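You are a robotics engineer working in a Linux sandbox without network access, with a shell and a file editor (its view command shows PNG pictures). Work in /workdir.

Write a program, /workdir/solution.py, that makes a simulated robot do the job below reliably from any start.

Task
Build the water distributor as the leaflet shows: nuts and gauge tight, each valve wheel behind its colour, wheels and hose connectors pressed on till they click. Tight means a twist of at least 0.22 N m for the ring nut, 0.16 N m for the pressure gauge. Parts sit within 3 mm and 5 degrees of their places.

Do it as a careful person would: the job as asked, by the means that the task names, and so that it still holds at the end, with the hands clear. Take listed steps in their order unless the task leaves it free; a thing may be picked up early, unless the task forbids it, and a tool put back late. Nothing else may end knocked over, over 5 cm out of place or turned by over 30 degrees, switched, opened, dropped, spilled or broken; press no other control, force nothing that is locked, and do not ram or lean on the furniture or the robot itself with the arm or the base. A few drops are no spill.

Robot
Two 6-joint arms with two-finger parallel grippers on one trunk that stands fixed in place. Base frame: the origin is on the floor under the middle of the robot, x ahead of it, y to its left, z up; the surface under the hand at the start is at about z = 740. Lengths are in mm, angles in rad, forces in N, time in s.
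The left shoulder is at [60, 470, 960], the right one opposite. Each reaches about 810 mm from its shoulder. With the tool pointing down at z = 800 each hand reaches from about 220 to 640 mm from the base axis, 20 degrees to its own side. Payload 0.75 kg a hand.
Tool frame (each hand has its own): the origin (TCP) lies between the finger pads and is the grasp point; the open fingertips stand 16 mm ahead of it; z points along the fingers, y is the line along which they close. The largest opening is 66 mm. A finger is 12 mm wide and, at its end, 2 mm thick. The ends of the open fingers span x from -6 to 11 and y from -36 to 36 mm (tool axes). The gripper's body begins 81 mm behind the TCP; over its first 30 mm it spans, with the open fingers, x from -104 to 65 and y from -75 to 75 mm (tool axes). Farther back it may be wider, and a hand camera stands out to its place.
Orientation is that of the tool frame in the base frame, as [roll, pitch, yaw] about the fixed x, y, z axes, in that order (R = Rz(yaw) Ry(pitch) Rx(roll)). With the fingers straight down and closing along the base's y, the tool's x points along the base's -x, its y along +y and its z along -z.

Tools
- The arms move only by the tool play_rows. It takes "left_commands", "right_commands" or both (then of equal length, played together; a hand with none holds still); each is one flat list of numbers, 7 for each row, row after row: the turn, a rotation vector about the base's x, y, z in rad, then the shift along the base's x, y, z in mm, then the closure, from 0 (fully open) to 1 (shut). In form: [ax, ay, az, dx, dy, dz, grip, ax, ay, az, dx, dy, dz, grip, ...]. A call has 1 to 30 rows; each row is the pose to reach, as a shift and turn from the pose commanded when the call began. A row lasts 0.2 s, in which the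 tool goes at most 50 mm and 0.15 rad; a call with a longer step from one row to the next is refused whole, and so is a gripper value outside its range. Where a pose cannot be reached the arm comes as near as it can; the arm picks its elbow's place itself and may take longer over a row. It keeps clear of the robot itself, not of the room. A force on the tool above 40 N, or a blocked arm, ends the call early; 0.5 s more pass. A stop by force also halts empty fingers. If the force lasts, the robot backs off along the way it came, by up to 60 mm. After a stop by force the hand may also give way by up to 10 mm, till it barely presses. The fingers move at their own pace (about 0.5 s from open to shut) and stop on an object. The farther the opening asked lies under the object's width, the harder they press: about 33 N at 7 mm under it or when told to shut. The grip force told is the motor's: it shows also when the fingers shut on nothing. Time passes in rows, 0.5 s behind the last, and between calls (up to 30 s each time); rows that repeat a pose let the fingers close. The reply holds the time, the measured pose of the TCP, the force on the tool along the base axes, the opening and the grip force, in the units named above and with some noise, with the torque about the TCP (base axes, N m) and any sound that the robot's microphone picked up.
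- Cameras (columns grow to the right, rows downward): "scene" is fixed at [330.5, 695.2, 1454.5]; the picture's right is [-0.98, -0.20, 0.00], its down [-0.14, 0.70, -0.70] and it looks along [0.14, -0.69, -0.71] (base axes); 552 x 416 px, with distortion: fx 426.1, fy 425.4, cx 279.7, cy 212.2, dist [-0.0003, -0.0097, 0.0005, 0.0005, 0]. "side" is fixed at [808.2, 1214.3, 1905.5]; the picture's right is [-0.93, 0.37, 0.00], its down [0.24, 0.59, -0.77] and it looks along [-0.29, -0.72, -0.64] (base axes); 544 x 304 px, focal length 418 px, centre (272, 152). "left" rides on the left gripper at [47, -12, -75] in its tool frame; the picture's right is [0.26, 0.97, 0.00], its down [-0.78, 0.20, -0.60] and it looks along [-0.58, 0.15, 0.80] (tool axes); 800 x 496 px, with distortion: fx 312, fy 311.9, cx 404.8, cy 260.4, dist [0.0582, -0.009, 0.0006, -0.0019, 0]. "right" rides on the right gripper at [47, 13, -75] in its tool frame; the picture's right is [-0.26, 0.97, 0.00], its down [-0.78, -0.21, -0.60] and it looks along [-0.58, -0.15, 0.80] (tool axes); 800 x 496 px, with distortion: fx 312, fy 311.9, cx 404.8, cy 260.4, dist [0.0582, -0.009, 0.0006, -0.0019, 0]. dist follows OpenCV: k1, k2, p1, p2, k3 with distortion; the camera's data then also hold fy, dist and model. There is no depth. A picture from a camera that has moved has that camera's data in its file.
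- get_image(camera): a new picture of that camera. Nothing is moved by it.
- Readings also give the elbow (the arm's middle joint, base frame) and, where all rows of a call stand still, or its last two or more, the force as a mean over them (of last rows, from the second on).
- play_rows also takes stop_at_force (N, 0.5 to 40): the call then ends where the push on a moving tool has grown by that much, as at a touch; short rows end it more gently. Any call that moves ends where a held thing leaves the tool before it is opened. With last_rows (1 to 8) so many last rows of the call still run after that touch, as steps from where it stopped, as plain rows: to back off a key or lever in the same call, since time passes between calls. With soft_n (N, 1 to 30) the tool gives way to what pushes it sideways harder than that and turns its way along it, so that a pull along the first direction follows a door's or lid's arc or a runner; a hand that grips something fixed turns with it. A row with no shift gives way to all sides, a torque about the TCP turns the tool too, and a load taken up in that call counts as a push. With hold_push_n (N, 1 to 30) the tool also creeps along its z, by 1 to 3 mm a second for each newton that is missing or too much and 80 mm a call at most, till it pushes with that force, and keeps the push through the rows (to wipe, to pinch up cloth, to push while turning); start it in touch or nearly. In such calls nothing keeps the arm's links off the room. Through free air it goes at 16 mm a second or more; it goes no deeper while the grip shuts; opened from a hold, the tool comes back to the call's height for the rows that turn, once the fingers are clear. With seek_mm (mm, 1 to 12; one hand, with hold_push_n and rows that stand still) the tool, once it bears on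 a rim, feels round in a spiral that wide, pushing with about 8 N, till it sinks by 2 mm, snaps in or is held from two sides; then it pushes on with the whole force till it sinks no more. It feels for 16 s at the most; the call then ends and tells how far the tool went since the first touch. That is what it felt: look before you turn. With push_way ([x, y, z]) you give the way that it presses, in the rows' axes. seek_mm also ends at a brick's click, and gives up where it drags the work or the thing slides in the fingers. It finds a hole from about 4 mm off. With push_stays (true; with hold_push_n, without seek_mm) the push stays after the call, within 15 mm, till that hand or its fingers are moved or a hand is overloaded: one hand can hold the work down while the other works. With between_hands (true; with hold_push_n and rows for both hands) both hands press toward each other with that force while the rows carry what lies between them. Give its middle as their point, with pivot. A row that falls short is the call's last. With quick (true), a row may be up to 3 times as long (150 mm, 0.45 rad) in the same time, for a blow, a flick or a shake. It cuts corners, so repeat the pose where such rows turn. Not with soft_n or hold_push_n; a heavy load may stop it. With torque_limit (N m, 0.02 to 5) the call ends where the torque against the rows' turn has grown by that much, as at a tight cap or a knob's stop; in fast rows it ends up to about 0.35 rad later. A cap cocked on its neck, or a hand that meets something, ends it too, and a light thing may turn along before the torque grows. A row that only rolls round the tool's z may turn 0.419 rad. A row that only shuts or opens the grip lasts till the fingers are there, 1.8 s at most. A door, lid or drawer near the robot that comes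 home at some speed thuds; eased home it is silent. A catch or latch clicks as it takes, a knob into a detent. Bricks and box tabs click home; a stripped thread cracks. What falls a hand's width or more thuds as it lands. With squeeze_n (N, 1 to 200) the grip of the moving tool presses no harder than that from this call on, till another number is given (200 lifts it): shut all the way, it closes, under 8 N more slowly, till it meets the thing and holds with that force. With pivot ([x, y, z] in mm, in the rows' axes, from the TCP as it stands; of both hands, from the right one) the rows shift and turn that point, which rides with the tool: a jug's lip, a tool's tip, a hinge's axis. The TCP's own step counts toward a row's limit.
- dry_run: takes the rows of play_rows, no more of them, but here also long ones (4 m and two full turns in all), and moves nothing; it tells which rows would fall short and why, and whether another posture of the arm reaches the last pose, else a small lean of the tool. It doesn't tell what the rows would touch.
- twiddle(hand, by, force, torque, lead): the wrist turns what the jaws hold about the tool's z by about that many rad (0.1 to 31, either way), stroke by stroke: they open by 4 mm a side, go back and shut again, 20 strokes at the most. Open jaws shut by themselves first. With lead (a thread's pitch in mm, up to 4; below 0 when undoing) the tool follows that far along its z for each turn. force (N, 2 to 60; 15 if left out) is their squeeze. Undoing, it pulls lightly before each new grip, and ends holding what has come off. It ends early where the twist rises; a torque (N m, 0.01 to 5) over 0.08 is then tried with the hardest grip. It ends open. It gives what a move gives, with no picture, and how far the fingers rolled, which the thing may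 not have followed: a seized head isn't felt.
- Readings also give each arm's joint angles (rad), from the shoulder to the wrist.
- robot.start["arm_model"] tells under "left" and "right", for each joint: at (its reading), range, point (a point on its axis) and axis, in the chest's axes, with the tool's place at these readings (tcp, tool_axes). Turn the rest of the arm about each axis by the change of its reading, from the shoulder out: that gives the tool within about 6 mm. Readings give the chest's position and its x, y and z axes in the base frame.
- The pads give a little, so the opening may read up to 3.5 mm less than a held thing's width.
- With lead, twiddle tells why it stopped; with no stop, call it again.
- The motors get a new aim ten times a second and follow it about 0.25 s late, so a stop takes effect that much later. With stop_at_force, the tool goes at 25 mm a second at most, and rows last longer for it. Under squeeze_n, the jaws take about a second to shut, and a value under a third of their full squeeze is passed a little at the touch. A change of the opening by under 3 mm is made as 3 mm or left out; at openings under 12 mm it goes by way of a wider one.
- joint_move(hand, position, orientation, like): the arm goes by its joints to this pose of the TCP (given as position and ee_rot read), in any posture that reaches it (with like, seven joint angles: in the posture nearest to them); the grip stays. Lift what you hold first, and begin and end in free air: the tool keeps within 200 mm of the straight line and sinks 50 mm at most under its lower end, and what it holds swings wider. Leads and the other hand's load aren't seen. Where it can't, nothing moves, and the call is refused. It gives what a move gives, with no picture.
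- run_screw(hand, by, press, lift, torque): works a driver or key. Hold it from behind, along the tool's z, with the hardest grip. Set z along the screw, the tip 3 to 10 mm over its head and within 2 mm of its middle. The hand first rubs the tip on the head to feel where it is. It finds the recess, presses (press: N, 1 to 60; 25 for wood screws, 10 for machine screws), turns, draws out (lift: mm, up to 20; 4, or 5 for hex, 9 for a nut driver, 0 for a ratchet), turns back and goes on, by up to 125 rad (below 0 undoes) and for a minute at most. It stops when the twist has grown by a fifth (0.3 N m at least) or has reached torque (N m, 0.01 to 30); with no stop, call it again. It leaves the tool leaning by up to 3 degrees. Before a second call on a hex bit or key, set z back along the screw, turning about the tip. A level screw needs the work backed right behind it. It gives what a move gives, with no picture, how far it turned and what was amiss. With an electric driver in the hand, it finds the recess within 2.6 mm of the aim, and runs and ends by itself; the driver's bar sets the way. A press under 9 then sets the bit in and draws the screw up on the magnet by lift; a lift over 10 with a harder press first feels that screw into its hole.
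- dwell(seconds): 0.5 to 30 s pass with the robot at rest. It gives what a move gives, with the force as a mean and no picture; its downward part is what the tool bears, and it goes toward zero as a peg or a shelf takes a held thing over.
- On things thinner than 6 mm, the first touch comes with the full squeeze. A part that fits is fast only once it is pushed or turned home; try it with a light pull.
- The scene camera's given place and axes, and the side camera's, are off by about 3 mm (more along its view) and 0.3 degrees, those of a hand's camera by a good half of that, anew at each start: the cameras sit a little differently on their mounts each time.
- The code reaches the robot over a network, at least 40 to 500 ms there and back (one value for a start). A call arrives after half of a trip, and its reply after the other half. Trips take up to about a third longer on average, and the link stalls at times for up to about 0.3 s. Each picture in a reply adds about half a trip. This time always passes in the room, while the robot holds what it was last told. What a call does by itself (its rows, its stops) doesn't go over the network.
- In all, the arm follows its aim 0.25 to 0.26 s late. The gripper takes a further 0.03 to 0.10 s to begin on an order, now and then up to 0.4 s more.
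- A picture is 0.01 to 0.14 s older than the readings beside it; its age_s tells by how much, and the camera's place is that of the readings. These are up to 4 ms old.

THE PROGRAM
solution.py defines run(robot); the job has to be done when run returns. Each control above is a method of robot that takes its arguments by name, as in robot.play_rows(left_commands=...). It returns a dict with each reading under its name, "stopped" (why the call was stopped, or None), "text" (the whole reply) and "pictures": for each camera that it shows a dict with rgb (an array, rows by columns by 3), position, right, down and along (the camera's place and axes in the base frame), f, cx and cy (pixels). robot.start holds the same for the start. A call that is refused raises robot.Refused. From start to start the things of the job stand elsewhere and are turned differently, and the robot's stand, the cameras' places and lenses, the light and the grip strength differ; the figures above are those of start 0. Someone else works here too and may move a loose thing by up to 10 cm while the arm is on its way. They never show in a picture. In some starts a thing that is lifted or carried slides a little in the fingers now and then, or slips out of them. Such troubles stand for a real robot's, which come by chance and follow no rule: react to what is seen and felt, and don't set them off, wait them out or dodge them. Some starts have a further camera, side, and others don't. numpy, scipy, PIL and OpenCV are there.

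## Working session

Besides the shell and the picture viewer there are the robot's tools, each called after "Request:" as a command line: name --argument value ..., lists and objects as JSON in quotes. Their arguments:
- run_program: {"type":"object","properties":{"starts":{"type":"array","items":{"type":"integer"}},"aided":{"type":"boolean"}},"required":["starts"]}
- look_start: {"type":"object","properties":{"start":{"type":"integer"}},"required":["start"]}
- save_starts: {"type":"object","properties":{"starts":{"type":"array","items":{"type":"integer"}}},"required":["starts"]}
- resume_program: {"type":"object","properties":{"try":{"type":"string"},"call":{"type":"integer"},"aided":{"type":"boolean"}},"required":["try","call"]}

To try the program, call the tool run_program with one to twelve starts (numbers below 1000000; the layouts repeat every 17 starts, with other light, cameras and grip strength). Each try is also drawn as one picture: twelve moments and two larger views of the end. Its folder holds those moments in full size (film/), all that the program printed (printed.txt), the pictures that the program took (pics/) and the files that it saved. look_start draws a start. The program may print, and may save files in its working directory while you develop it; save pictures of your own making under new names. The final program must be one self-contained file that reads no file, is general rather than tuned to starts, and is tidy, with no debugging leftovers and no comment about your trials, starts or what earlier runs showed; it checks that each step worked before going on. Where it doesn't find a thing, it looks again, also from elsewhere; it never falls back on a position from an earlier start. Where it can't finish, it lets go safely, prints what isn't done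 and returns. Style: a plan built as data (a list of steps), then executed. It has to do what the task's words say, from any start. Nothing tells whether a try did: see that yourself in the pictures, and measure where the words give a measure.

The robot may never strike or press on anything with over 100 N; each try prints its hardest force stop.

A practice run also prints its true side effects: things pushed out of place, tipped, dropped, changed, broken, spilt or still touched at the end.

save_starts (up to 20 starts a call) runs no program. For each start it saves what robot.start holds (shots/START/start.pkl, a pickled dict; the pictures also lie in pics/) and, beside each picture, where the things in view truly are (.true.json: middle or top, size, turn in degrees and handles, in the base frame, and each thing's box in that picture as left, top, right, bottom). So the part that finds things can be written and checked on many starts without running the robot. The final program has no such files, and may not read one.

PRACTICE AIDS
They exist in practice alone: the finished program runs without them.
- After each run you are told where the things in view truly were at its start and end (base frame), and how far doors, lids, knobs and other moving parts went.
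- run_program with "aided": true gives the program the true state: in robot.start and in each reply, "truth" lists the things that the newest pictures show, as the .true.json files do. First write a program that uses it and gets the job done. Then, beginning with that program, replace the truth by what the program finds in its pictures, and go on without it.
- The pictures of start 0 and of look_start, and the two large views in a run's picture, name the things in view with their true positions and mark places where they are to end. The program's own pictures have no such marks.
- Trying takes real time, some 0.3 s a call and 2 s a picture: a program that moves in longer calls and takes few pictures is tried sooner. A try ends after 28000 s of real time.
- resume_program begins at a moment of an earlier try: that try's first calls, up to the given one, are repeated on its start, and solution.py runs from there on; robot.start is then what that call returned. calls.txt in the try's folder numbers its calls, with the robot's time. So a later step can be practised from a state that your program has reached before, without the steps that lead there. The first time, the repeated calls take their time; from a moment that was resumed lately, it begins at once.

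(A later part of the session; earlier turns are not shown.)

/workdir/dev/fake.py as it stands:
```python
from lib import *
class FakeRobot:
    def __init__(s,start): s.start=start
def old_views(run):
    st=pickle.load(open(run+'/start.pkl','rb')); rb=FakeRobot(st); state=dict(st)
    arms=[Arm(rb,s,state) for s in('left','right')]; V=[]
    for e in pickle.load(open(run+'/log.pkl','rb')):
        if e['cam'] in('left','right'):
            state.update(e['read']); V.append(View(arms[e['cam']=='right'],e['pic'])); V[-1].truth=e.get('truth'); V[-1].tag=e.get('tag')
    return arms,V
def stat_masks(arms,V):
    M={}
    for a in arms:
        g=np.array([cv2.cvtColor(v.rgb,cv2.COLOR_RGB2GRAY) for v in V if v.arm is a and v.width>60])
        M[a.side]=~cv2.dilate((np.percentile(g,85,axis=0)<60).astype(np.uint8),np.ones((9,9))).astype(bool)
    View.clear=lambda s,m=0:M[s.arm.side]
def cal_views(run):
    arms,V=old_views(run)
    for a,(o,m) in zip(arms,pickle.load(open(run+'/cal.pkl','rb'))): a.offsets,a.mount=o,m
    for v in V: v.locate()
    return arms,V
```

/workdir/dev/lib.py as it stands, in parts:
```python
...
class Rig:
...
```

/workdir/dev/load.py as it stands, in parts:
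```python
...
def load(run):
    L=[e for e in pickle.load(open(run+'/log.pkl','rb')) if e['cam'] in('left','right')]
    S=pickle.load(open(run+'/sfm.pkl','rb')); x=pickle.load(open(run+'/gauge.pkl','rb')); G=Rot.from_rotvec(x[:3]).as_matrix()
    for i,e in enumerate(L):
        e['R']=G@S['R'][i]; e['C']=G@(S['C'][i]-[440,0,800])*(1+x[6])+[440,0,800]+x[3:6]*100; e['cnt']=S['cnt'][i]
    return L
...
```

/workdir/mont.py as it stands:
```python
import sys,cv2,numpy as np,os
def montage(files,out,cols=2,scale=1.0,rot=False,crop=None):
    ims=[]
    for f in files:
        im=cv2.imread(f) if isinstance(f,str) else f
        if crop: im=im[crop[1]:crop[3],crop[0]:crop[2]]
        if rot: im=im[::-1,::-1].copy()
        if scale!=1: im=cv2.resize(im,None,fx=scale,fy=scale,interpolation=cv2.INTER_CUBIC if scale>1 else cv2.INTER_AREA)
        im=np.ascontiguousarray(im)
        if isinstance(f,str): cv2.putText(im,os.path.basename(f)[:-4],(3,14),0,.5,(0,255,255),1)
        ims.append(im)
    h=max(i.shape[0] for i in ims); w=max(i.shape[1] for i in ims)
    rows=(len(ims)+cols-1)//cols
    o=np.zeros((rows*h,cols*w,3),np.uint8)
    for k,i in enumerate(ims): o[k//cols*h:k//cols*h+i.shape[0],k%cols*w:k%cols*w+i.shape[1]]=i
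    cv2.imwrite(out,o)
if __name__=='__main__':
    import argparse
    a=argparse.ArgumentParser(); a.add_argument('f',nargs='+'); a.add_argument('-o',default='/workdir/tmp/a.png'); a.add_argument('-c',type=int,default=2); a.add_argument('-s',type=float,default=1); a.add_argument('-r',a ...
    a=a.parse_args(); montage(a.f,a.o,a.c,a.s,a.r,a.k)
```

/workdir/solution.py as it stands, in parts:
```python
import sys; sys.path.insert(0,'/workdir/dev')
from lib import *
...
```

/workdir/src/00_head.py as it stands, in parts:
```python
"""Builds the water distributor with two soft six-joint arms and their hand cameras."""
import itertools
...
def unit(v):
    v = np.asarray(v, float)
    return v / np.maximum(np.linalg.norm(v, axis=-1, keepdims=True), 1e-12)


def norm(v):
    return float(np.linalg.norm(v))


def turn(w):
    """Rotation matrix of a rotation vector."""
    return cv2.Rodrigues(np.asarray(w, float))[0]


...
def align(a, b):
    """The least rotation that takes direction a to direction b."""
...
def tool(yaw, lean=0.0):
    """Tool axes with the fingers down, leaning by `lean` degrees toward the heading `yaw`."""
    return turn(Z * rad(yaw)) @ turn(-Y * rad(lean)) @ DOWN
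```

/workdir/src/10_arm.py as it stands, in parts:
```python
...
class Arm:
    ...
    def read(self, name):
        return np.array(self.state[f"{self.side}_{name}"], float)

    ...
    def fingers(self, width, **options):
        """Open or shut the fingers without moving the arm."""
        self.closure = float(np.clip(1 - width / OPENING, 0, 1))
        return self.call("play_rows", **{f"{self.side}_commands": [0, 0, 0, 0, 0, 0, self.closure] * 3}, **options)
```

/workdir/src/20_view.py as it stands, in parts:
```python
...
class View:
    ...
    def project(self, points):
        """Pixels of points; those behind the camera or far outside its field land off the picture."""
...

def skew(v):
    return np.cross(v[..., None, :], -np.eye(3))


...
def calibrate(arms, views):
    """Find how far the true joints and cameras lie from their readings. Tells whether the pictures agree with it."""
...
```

View /workdir/tmp/a.png

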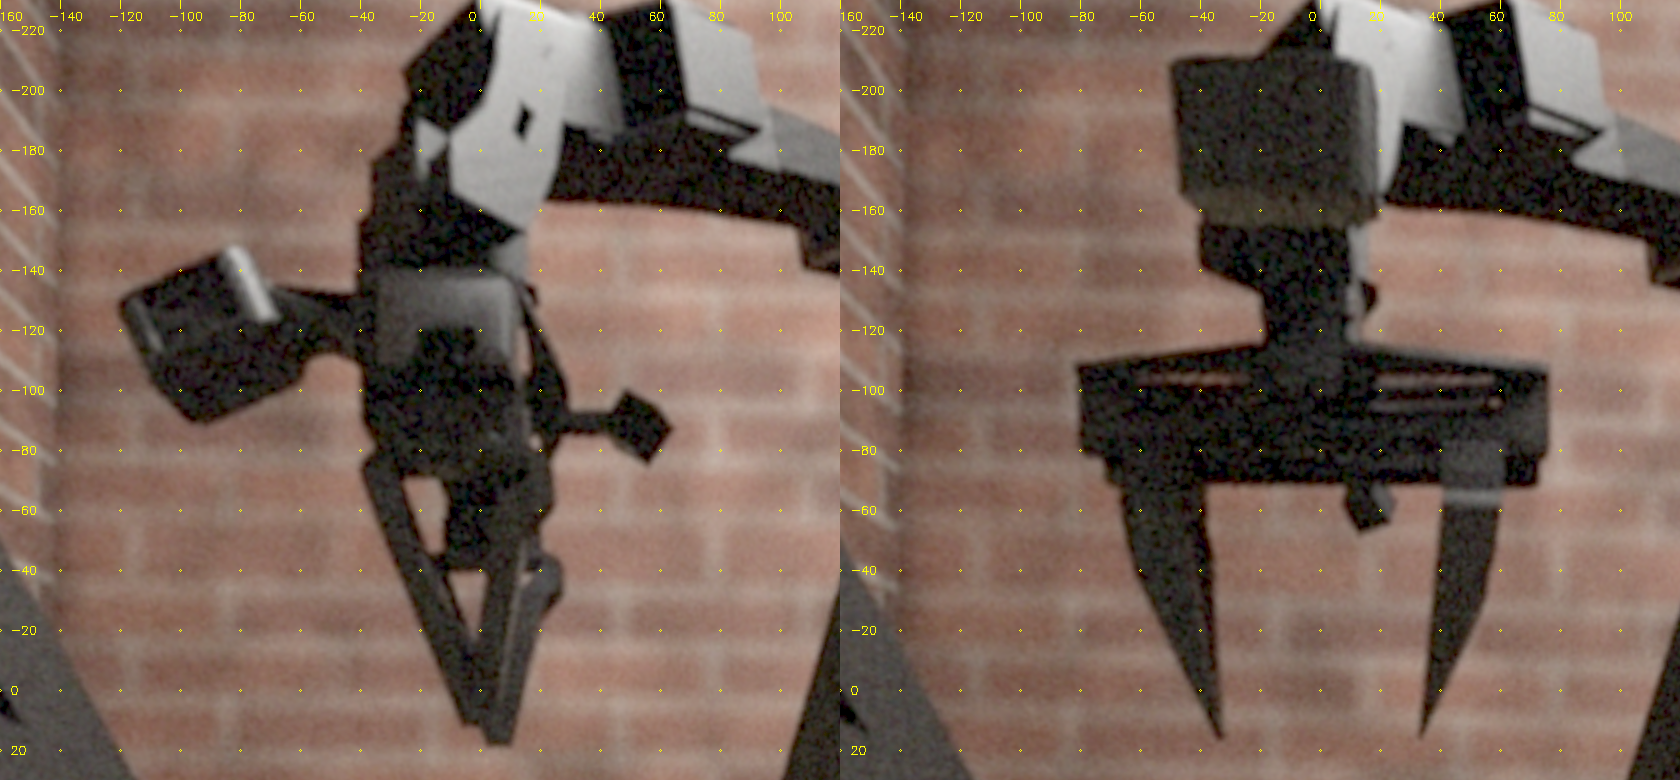

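```bash
cd /workdir; python3 - <<EOF
import sys; sys.path.insert(0,'/workdir/dev')
from fake import *
from mont import montage
arms,V=cal_views('runs/008_start5')
ims=[]
for v in V:
    if (v.arm.side=='left' and v.tag in('f66','f36','f12')) or (v.arm.side=='right' and v.tag=='f36'):
        im=v.rgb[...,::-1]; im=(255*(im/255.)**.5).astype(np.uint8).copy()
        for x in range(0,800,50):
            cv2.putText(im,str(x),(x,12),0,.35,(0,0,255))
            for y in range(0,496,50): cv2.circle(im,(x,y),1,(0,0,255)); 
        for y in range(50,496,50): cv2.putText(im,str(y),(2,y),0,.35,(0,0,255))
        ims.append(im); print(v.tag,v.width,v.tool.T@(v.C-v.p))
montage(ims,'tmp/a.png',2)
EOF
```

```text
f66 66.0 [ 46.66 -13.14 -74.42]
f36 36.0 [ 47.02 -12.99 -74.17]
f12 12.1 [ 46.87 -13.09 -74.21]
f36 36.0 [ 47.34  12.04 -75.77]
```

View /workdir/tmp/a.png

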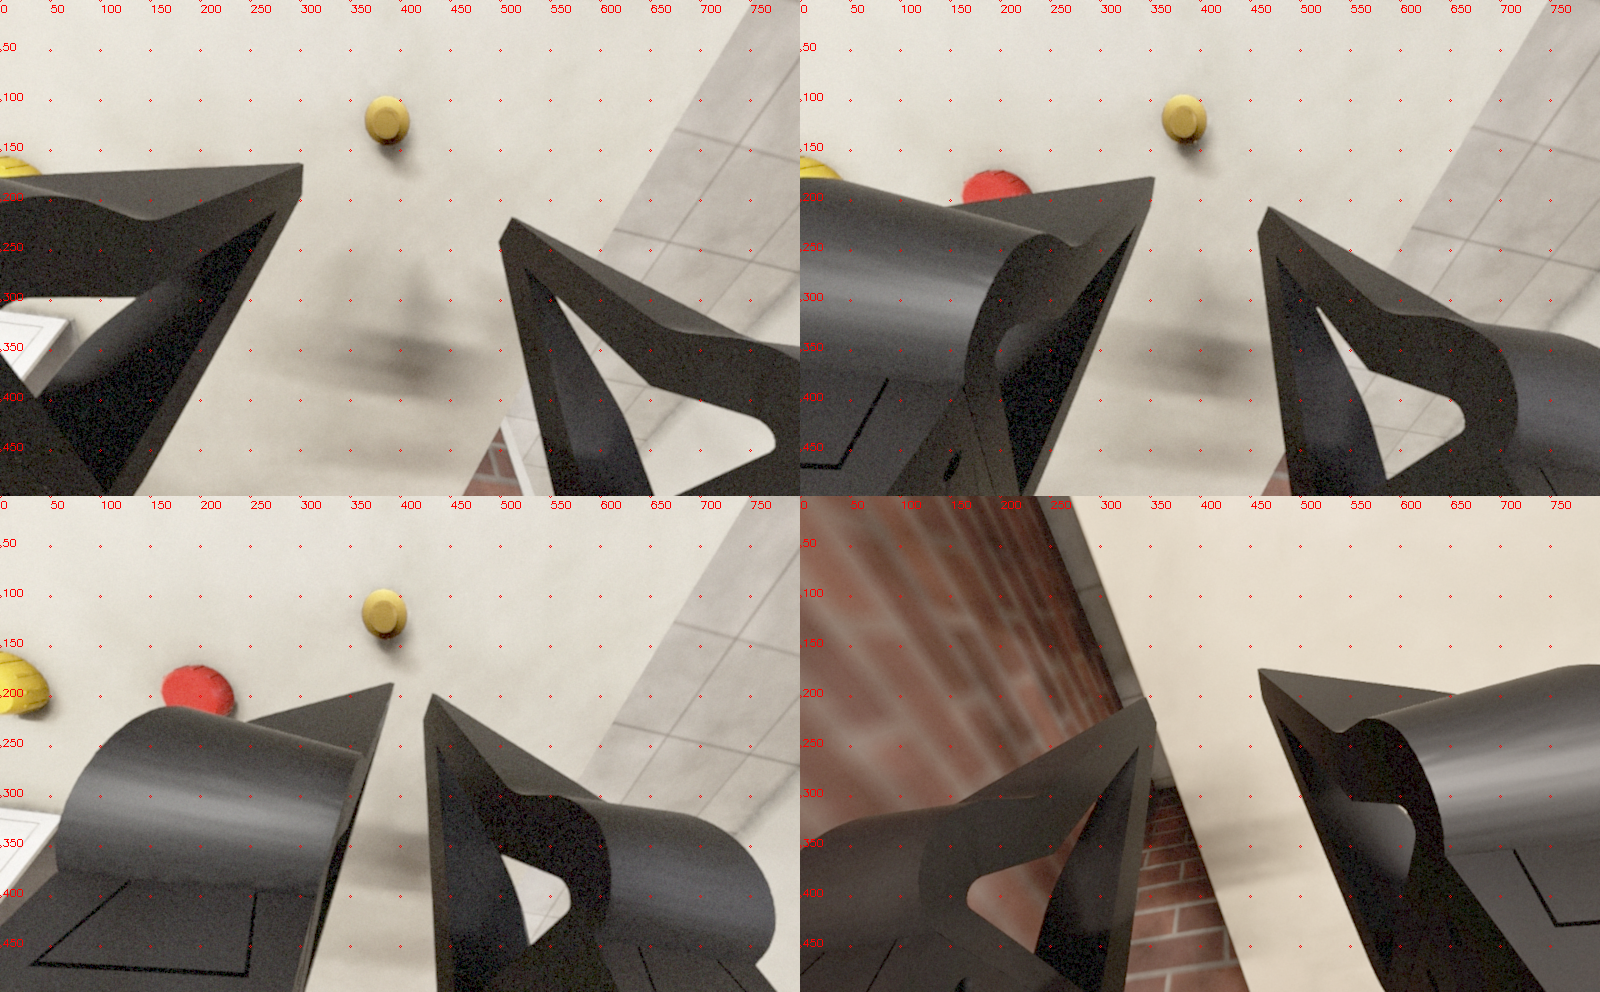

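```bash
cd /workdir; cat > dev/fitfinger.py <<'EOF'
import sys; sys.path.insert(0,'/workdir/dev')
from fake import *
from mont import montage
from scipy.optimize import minimize
arms,V=cal_views('runs/008_start5')
V=[v for v in V if v.tag[0]=='f']
def hulls(x):
    xa,xb,y0,zt,x1,yi,yo,x2,yi2,xc,zc,rc,yk,yl,x3=x
    blade=[[xa,y0,zt],[xb,y0,zt],[xa,y0+1,zt],[xb,y0+1,zt],[x1,yi,-32],[x1,yo,-32],[x2,yi2,-68],[x2,yo+6,-68],[x3,yi2,-68]]
    a=np.radians([-90,-60,-30,0,30,60,90,150])
    kn=[[xc+rc*np.cos(t),y,zc+rc*np.sin(t)] for t in a for y in(yk,yl)]+[[xc,yk,-66],[xc,yl,-66]]
    return np.array(blade),np.array(kn)
def mask(v,x):
    m=np.zeros((496,800),np.uint8)
    for H in hulls(x):
        for s in(1,-1):
            P=(H+[0,v.width/2,0])*[1,s,1]
            i,j=np.triu_indices(len(P),1); t=np.linspace(0,1,5)[:,None,None]; P=(P[i]*t+P[j]*(1-t)).reshape(-1,3)
            uv=v.project(v.p+P@v.tool.T); uv=uv[uv[:,0]>-9000]
            cv2.fillConvexPoly(m,cv2.convexHull((uv*16).astype(np.int32)),1,shift=4)
    return m>0
T=[]
for v in V:
    g=cv2.GaussianBlur(cv2.cvtColor(v.rgb,cv2.COLOR_RGB2GRAY),(0,0),1)
    d=g<95; valid=np.ones_like(d); d[:150]=0
    if v.arm.side=='right': valid[:,:430]=0
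    else: valid[440:,440:540]=0; valid[:200,:240]=(v.rgb[:200,:240].std(2)<15)
    pad=np.pad(d,((0,1),(1,1))); pad[-1,:300]=1; pad[-1,530:]=1; pad[260:,0]=1; pad[380:,-1]=1
    if v.arm.side=='left': d=ndimage.binary_fill_holes(pad)[:-1,1:-1]
    valid[380:,:150]=0; valid[380:,600:]=0
    T.append((d,valid))
def cost(x): return sum((((m:=mask(v,x))&~d&ok).sum()*.6+(~m&d&ok).sum()) for v,(d,ok) in zip(V,T))/len(V)
x=np.array([5,-1,0,16,15,3,20,-35,5,12,-42,11,4,24,10.])
best=cost(x)
for st in (2,2,1,1,1,.5,.5,.25,.25):
    for k in range(len(x)):
        if k==3: continue
        for sg in(1,-1):
            while True:
                y=x.copy(); y[k]+=sg*st; c=cost(y)
                if c<best: x,best=y,c
                else: break
print(best,x.tolist())
ims=[]
for v in [V[0],V[2],V[4],V[8]]:
    im=(255*(v.rgb[...,::-1]/255.)**.5).astype(np.uint8).copy(); cv2.drawContours(im,cv2.findContours(mask(v,x).astype(np.uint8),0,1)[0],-1,(0,0,255),1); ims.append(im)
montage(ims,'tmp/a.png',2,.7)
EOF
time python3 dev/fitfinger.py
python3 - <<EOF
import sys; sys.path.insert(0,'/workdir/dev')
from fake import *
from mont import montage
arms,V=cal_views('runs/008_start5')
ims=[]
for v in V:
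    c={'wheel':[500,386],'gauge':[298,315],'conn':[361,-295],'nut':[305,-141]}.get(v.tag)
    if c is None: continue
    c=np.array(c+[740.]); f=unit((c-v.C)*[1,1,0]); ax=np.cross(f,Z)
    s=7; a,z=np.meshgrid(np.arange(-30,30,1/s),np.arange(60,-15,-1/s))
    uv=v.project(c+a[...,None]*ax+z[...,None]*Z).astype(np.float32)
    im=cv2.remap(v.rgb,uv,None,cv2.INTER_CUBIC)[...,::-1]; im=(255*(im/255.)**.6).astype(np.uint8).copy()
    for g in range(-25,30,5): cv2.putText(im,str(g),((g+30)*s-8,12),0,.35,(0,0,255))
    for g in range(-10,60,5):
        cv2.putText(im,str(g),(2,(60-g)*s+4),0,.35,(0,0,255))
        for k in range(-25,30,5): cv2.circle(im,((k+30)*s,(60-g)*s),1,(0,255,255))
    ims.append(im); print(v.tag,v.C-c)
montage(ims,'tmp/b.png',4)
EOF
```

```text
5628.066666666667 [8.0, -2.75, 0.25, 16.0, 19.0, 4.0, 21.0, -29.75, 8.0, 16.25, -53.0, 13.0, 16.0, 24.0, 33.0]
wheel [-102.21   12.71   59.5 ]
gauge [ 3.18 96.42 78.48]
conn [-88.37 -36.69  74.29]
nut [-12.85 -99.65  66.49]
real	0m5.247s
user	0m5.233s
sys	0m0.147s
```

View /workdir/tmp/a.png

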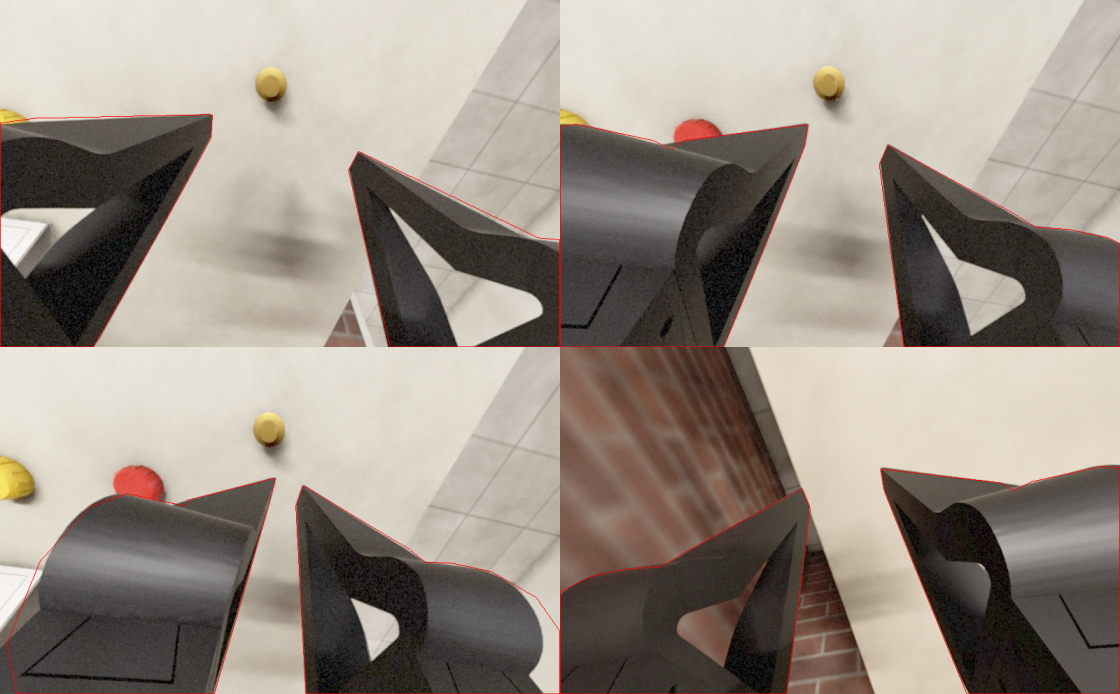

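View /workdir/tmp/b.png

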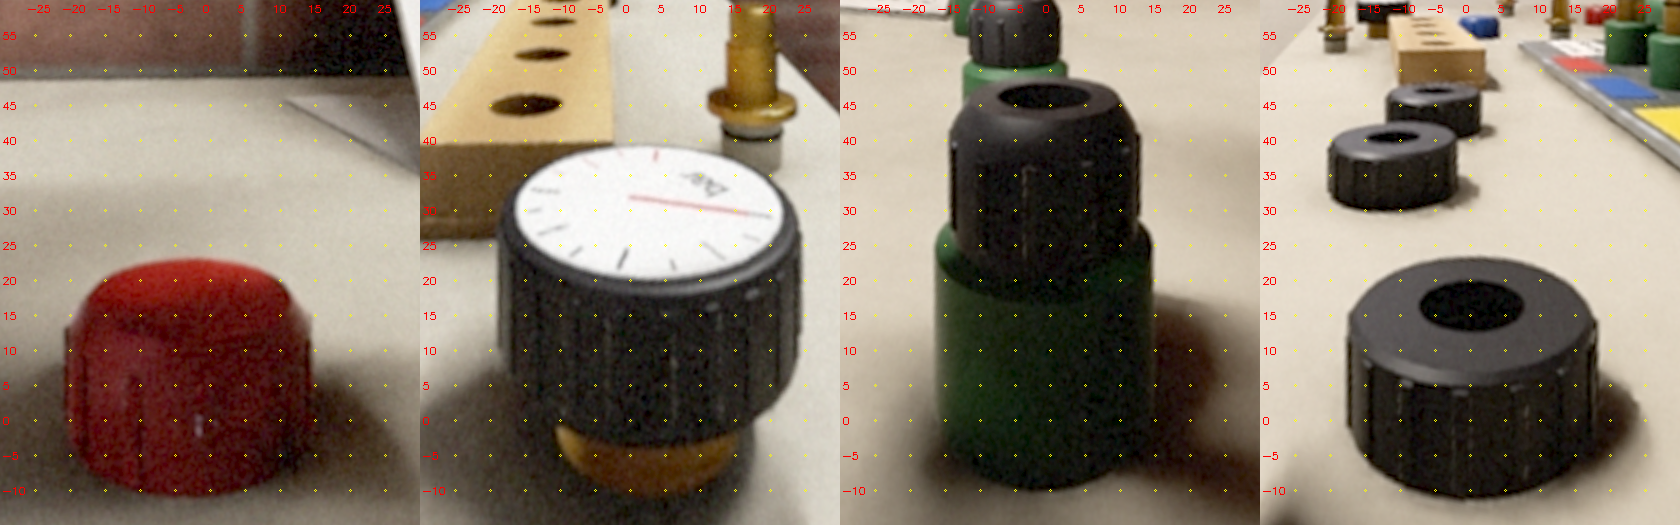

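```bash
cd /workdir; python3 - <<EOF
import cv2
from mont import montage
P='runs/002_start0/pics/'
a=cv2.imread(P+'016_left.png')[::-1,::-1]; b=cv2.imread(P+'020_left.png')[::-1,::-1]; c=cv2.imread(P+'018_left.png')[::-1,::-1]; d=cv2.imread('runs/008_start5/pics/003_left.png') 
import glob; d=cv2.imread(sorted(glob.glob('runs/008_start5/pics/*left.png'))[1])
ims=[a[285:425,310:450],a[300:440,540:680],a[180:320,80:220],b[356:496,620:760],b[200:340,80:220],d[50:190,320:460]]
montage(ims,'tmp/a.png',3,3.2)
EOF
```

```text
(no output)
```

View /workdir/tmp/a.png

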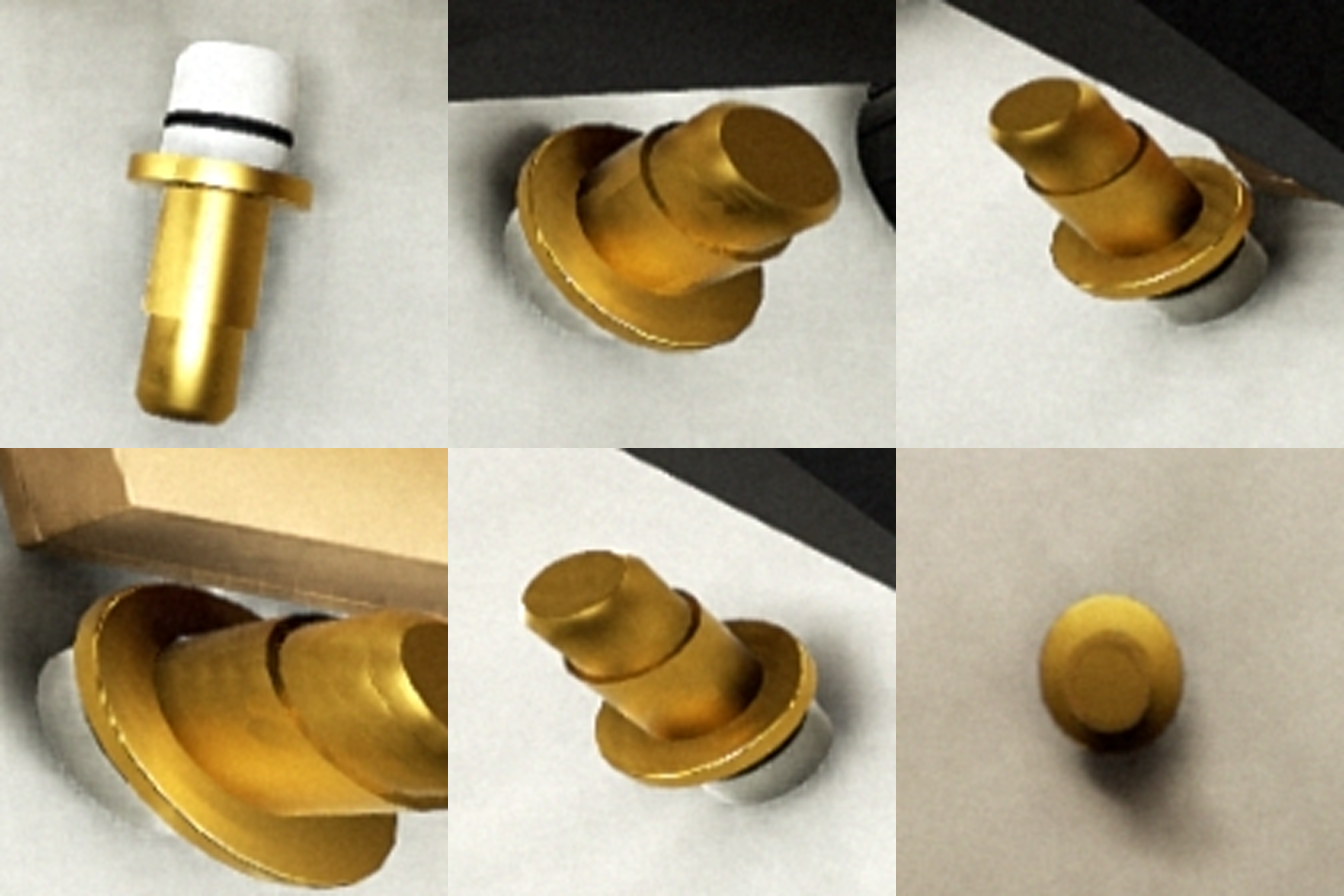

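```bash
cd /workdir
cat > src/15_shapes.py <<'EOF'
# ---------------------------------------------------------------- shapes of things

TOP, BRASS, GREEN, BLACK, WHITE, RED, BLUE, YELLOW, STEEL, WOOD, OTHER = range(11)
COLOURS = {"red": RED, "blue": BLUE, "yellow": YELLOW, "white": WHITE}


class Lathe:
    """A turned solid. Each row of the profile is a radius, a height and the stuff that leads up to it."""

    def __init__(self, profile, at=(0, 0, 0), axis=Z):
        profile = np.array(profile, float)
        self.r, self.z, self.stuff = profile[:, 0], profile[:, 1], profile[1:, 2].astype(int)
        self.at, self.R = np.array(at, float), align(Z, axis)
        self.middle = self.at + self.R[:, 2] * (self.z.min() + self.z.max()) / 2
        self.size = np.hypot(self.r.max(), np.ptp(self.z) / 2)
        self.flat = np.abs(np.diff(self.z)) < 1e-6
        self.slope = np.diff(self.r) / np.where(self.flat, 1e9, np.diff(self.z))

    def hit(self, origin, rays):
        o, d = (origin - self.at) @ self.R, (rays @ self.R)[:, None, :]
        r0, r1, z0, z1 = self.r[:-1], self.r[1:], self.z[:-1], self.z[1:]
        level = r0 + self.slope * (o[2] - z0)
        a = d[..., 0] ** 2 + d[..., 1] ** 2 - (self.slope * d[..., 2]) ** 2
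        b = o[0] * d[..., 0] + o[1] * d[..., 1] - level * self.slope * d[..., 2]
        with np.errstate(all="ignore"):
            root = np.sqrt(b * b - a * (o[0] ** 2 + o[1] ** 2 - level ** 2))
            far = np.full(a.shape, np.inf)
            for t in ((-b + root) / a, (-b - root) / a):
                z = o[2] + t * d[..., 2]
                far = np.where(((z - z0) * (z - z1) <= 0) & (t > 0) & (t < far), t, far)
            t = (z0 - o[2]) / d[..., 2]
            r = np.hypot(o[0] + t * d[..., 0], o[1] + t * d[..., 1])
            far = np.where(self.flat, np.where(((r - r0) * (r - r1) <= 0) & (t > 0), t, np.inf), far)
        return far.min(1), self.stuff[far.argmin(1)]

    def edges(self, eye, gap):
        """Points and tangents of the rims and of the outline as seen from `eye`."""
        eye = (eye - self.at) @ self.R
        points, tangents = [], []
        for r, z in zip(self.r, self.z):
            a = np.linspace(0, 2 * np.pi, int(2 * np.pi * r / gap), endpoint=False)
            points.append(np.c_[r * np.cos(a), r * np.sin(a), np.full_like(a, z)])
            tangents.append(np.c_[-np.sin(a), np.cos(a), 0 * a])
        for i in np.flatnonzero(~self.flat):
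            share = (self.r[i] + self.slope[i] * (eye[2] - self.z[i])) / max(np.hypot(*eye[:2]), 1e-6)
            n = int(abs(self.z[i + 1] - self.z[i]) / gap)
            if abs(share) < 1 and n:
                for a in np.arctan2(eye[1], eye[0]) + np.array([1, -1]) * np.arccos(share):
                    ends = np.c_[self.r[i:i + 2] * np.cos(a), self.r[i:i + 2] * np.sin(a), self.z[i:i + 2]]
                    points.append(ends[0] + ((np.arange(n) + 0.5) / n)[:, None] * (ends[1] - ends[0]))
                    tangents.append(np.tile(unit(ends[1] - ends[0]), (n, 1)))
        return np.vstack(points) @ self.R.T + self.at, np.vstack(tangents) @ self.R.T

    def distance(self, points):
        """Roughly how far points are from the solid."""
        p = (points - self.at) @ self.R
        r, z = np.hypot(p[:, 0], p[:, 1])[:, None], p[:, 2:]
        beside = r - np.maximum(self.r[:-1], self.r[1:])
        beyond = np.abs(z - (self.z[:-1] + self.z[1:]) / 2) - np.abs(np.diff(self.z)) / 2
        return (np.hypot(np.maximum(beside, 0), np.maximum(beyond, 0)) + np.minimum(np.maximum(beside, beyond), 0)).min(1)


class Block:
    """A box. One with rounded edges lends no edges to a fit."""

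    def __init__(self, x, y, z, stuff, sharp=True):
        self.low, self.high = np.array([x, y, z], float).T
        self.stuff, self.sharp = stuff, sharp
        self.middle, self.size = (self.low + self.high) / 2, norm(self.high - self.low) / 2

    def hit(self, origin, rays):
        rays = np.where(np.abs(rays) < 1e-9, 1e-9, rays)
        a, b = (self.low - origin) / rays, (self.high - origin) / rays
        enter, leave = np.minimum(a, b).max(1), np.maximum(a, b).min(1)
        return np.where((enter <= leave) & (enter > 0), enter, np.inf), np.full(len(rays), self.stuff)

    def edges(self, eye, gap):
        points, tangents = [np.zeros((0, 3))], [np.zeros((0, 3))]
        span = self.high - self.low
        for k, corner in itertools.product(range(3), itertools.product((0, 1), repeat=3)):
            n = int(span[k] / gap / 2)
            if self.sharp and n and corner[k] == 0 and (corner[2] or span[2] > 1):
                shares = (np.arange(n) + 0.5) / n
                points.append(self.low + span * corner + shares[:, None] * span * np.eye(3)[k])
                tangents.append(np.tile(np.eye(3)[k], (n, 1)))
        return np.vstack(points), np.vstack(tangents)

    def distance(self, points):
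        out = np.abs(points - self.middle) - (self.high - self.low) / 2
        return np.linalg.norm(np.maximum(out, 0), axis=1) + np.minimum(out.max(1), 0)


def wheel_shape(stuff):
    return [Lathe([(0, 10, 0), (6.5, 10, stuff), (6.5, 0, stuff), (16.6, 0, stuff), (16.8, 13.5, stuff), (13.5, 17.5, stuff), (0, 17.5, stuff)])]


SHAPES = {
    "insert": [Lathe([(0, 0, 0), (6.5, 0, WHITE), (8, 1.5, WHITE), (8, 8.2, WHITE), (8.3, 9.8, BLACK), (8, 14, WHITE), (12, 14, BRASS),
                      (12, 17, BRASS), (7, 17, BRASS), (7, 32, BRASS), (6, 32, BRASS), (6, 40.5, BRASS), (4.5, 42, BRASS), (0, 42, BRASS)])],
    "nut": [Lathe([(7.6, 12, 0), (13.5, 12, BLACK), (13.5, 0, BLACK), (17.6, 0, BLACK), (17.6, 14, BLACK), (16.5, 15, BLACK),
                   (7.6, 15, BLACK), (7.6, 12, BLACK)])],
    "gauge": [Lathe([(0, 8, 0), (5.5, 8, BRASS), (5.5, 0, BRASS), (12.5, 0, BRASS), (12.5, 10, BRASS), (20.8, 10, BLACK), (20.8, 29, BLACK),
                     (18.7, 30, BLACK), (0, 30, WHITE)])],
    "connector": [Lathe([(0, 20, 0), (8.5, 20, BLACK), (8.5, 0, BLACK), (11, 0, BLACK), (15.5, 0, GREEN), (15.5, 24.5, GREEN), (13, 26, GREEN),
                         (13.2, 40, BLACK), (9.5, 45, BLACK), (6.5, 45, BLACK), (6.5, 30, BLACK), (0, 30, BLACK)])],
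    "rack": [Block((-85, 85), (-20, 20), (0, 22), WOOD)],
    **{f"{name} wheel": wheel_shape(stuff) for name, stuff in COLOURS.items()},
}

OUTLETS = [-68.0, -2.0, 64.0, 130.0]
SOCKETS = [np.array([u, 34.0, 54.0]) for u in OUTLETS]
NIPPLES = [np.array([u, -21.0, 53.0]) for u in OUTLETS]
STUD = np.array([-132.0, 34.0, 49.0])


def distributor_shape(tags):
    solids = [Block((-173, 179), (-62, 62), (0, 5), STEEL), Block((-158, 160), (17, 51), (5, 40), GREEN, False),
              Block((-168, -98), (-45, -13), (5, 5.2), WHITE),
              Lathe([(13, 0, 0), (13, 6, BRASS), (15, 6, BRASS), (15, 20, BRASS), (0, 20, BRASS)], (-158, 34, 23), -X),
              Lathe([(5.5, -9, 0), (5.5, -1, BRASS), (4.5, 0, BRASS), (0, 0, BRASS)], STUD)]
    for u, socket, nipple, tag in zip(OUTLETS, SOCKETS, NIPPLES, tags):
        solids += [Lathe([(13, -14, 0), (13, -1, BRASS), (12, 0, BRASS), (8.8, 0, BRASS), (8.8, -14, BRASS), (0, -14, BRASS)], socket),
                   Lathe([(13, -48, 0), (13, -23, GREEN), (11, -21, GREEN), (7.5, -21, GREEN), (7.5, -8, BRASS), (7.7, -6, BLACK),
                          (7.5, -1.5, BRASS), (6, 0, BRASS), (4.2, 0, BRASS), (0, 0, BLACK)], nipple),
                   Block((u - 9, u + 9), (-15, 18), (8, 26), GREEN, False), Block((u - 23, u + 23), (-59, -39), (5, 5.2), tag)]
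    return solids


@dataclass(eq=False)
class Thing:
    """Something on the table: its solids, and the place and axes of its own frame."""
    kind: str
    p: np.ndarray
    R: np.ndarray
    solids: list = None
    seat: tuple = None
    done: bool = False
    notes: dict = field(default_factory=dict)

    def __post_init__(self):
        self.solids = self.solids or SHAPES[self.kind]

    def at(self, point):
        return self.p + self.R @ point

    @property
    def axis(self):
        return self.R[:, 2]

    @property
    def middle(self):
        return self.at(self.solids[0].middle)

    def distance(self, points):
        local = (points - self.p) @ self.R
        return np.min([solid.distance(local) for solid in self.solids], 0)


def cast(things, origin, rays):
    """For each ray: how far it goes, the stuff that it meets, and the index of that thing (-1: the table)."""
    far = np.where(rays[:, 2] < -0.02, (TABLE - origin[2]) / np.minimum(rays[:, 2], -0.02), 1e4)
    stuff, index = np.where(far < 1e4, TOP, OTHER), np.full(len(rays), -1)
    for i, thing in enumerate(things):
        o, d = (origin - thing.p) @ thing.R, rays @ thing.R
        for solid in thing.solids:
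            to = solid.middle - o
            near = np.flatnonzero(to @ to - np.maximum(d @ to, 0) ** 2 < solid.size ** 2)
            if len(near):
                t, s = solid.hit(o, d[near])
                nearer = t < far[near]
                near = near[nearer]
                far[near], stuff[near], index[near] = t[nearer], s[nearer], i
    return far, stuff, index


BLADE = np.array([[8, 0, 16], [-3, 0, 16], [8, 1.5, 16], [-3, 1.5, 16], [19, 4, -32], [19, 21, -32],
                  [-30, 8, -68], [-30, 27, -68], [33, 8, -68]], float)
KNUCKLE = np.array([[16.3 + 13 * np.cos(a), y, -53 + 13 * np.sin(a)] for a in rad([-90, -30, 0, 30, 60, 90, 150]) for y in (10, 24)])


def finger_hulls(width):
    """Corners of the convex pieces of both fingers, in the tool's frame."""
    return [(hull + [0, width / 2, 0]) * [1, side, 1] for hull in (BLADE, KNUCKLE) for side in (1, -1)]


def with_edges(corners, n):
    """The corners of a convex piece and points on all lines between them."""
    i, j = np.triu_indices(len(corners), 1)
    shares = np.linspace(0, 1, n)[:, None, None]
    return (corners[i] * shares + corners[j] * (1 - shares)).reshape(-1, 3)


EOF
python3 - <<'EOF'
s=open('/workdir/src/20_view.py').read()
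s=s.replace('''

def skew(v):''','''
    def clear(self, margin):
        """Mask of the pixels that are that many pixels clear of the hand's own fingers."""
        mask = np.ones(self.rgb.shape[:2], np.uint8)
        for hull in finger_hulls(self.width):
            pixels = self.project(self.p + with_edges(hull, 5) @ self.tool.T)
            cv2.fillConvexPoly(mask, cv2.convexHull(pixels[pixels[:, 0] > -9000].astype(np.int32)), 0)
        return cv2.erode(mask, cv2.getStructuringElement(cv2.MORPH_ELLIPSE, (2 * margin + 1,) * 2)) > 0


def skew(v):''')
open('/workdir/src/20_view.py','w').write(s)
EOF
cat > dev/dims.py <<'EOF'
import sys; sys.path.insert(0,'/workdir/dev')
from fake import *
from mont import montage
def samp(im,uv): 
    sh=uv.shape[:-1]; u=uv.reshape(-1,2).astype(np.float32); n=len(u); pad=(-n)%1000
    o=cv2.remap(im,np.r_[u,np.zeros((pad,2),np.float32)].reshape(-1,1000,2),None,cv2.INTER_LINEAR)
    return o.reshape(n+pad,-1)[:n].reshape(*sh,-1)
def outline(v,th,things,gap=1.5,allv=False):
    eye=(v.C-th.p)@th.R; E=[s.edges(eye,gap) for s in th.solids]
    P=np.vstack([e[0] for e in E])@th.R.T+th.p; T=np.vstack([e[1] for e in E])@th.R.T
    d=np.linalg.norm(P-v.C,axis=1); m=unit(np.cross(T,P-v.C))*.12
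    far,st,ix=cast(things,v.C,unit(np.r_[P+m,P-m]-v.C)); far=far.reshape(2,-1); st=st.reshape(2,-1)
    ok=(far.min(0)>d-3.5)&((st[0]!=st[1])|allv)
    return P[ok],m[ok],st[:,ok]
def draw(v,things,im=None,s=1,allv=True,off=(0,0)):
    for th in things:
        P,m,st=outline(v,th,things,1.0,allv)
        for u in v.project(P):
            if u[0]>-5000: cv2.circle(im,tuple((((u-off+.5)*s-.5)*16).astype(int)),4,(255,0,255),-1,cv2.LINE_AA,4)
    return im
def truth_things(truth):
    T=[]
    for t in truth:
        R=turn(Z*rad(t['yaw'])); c=np.array(t['centre']); c[2]=740
        if 'distrib' in t['name']: T.append(Thing('distributor',c,R,distributor_shape([RED,BLUE,YELLOW,WHITE])))
        elif t['tilt']<3:
            k={'valve insert':'insert','ring nut':'nut','pressure gauge':'gauge','hose connector':'connector'}.get(t['name'],t['name'].replace(' valve',''))
            T.append(Thing(k,c,R))
    return T
def crop(v,things,c,rad_mm,size=400,allv=True):
    u=v.project(c); r=int(rad_mm*312/((c-v.C)@v.R[:,2])); o=(u-r).astype(int); s=size/(2*r)
    im=cv2.warpAffine(v.rgb[...,::-1],np.array([[s,0,(.5-o[0])*s-.5],[0,s,(.5-o[1])*s-.5]]),(size,size),flags=cv2.INTER_CUBIC)
    im=(255*(im/255.)**.65).astype(np.uint8).copy()
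    return draw(v,things,im,s,allv,o)[::-1,::-1]
EOF
python3 - <<'EOF'
import sys; sys.path.insert(0,'/workdir/dev')
from dims import *
arms,V=cal_views('runs/004_start14')
T=truth_things(pickle.load(open('runs/004_start14/start.pkl','rb'))['truth']); D=T[0]
def best(c,n=1):
    S=[]
    for v in V:
        u=v.project(c+np.array([[0,0,0],[25,0,0],[-25,0,0],[0,25,0],[0,-25,0],[0,0,-30]])).astype(int); m=v.clear(3)
        if (u>=0).all() and (u[:,0]<800).all() and (u[:,1]<496).all() and m[u[:,1],u[:,0]].all(): S.append((norm(c-v.C),v))
    return [v for d,v in sorted(S,key=lambda x:x[0])[:n]]
ims=[]
for pt in (STUD-[15,0,10],SOCKETS[0]-[0,0,10],NIPPLES[3]-[0,0,20],np.array([-100,-40,5.])):
    c=D.at(pt)
    for v in best(c,2): ims.append(crop(v,T,c,45,440))
montage(ims,'tmp/a.png',4)
EOF
```

```text
(no output)
```

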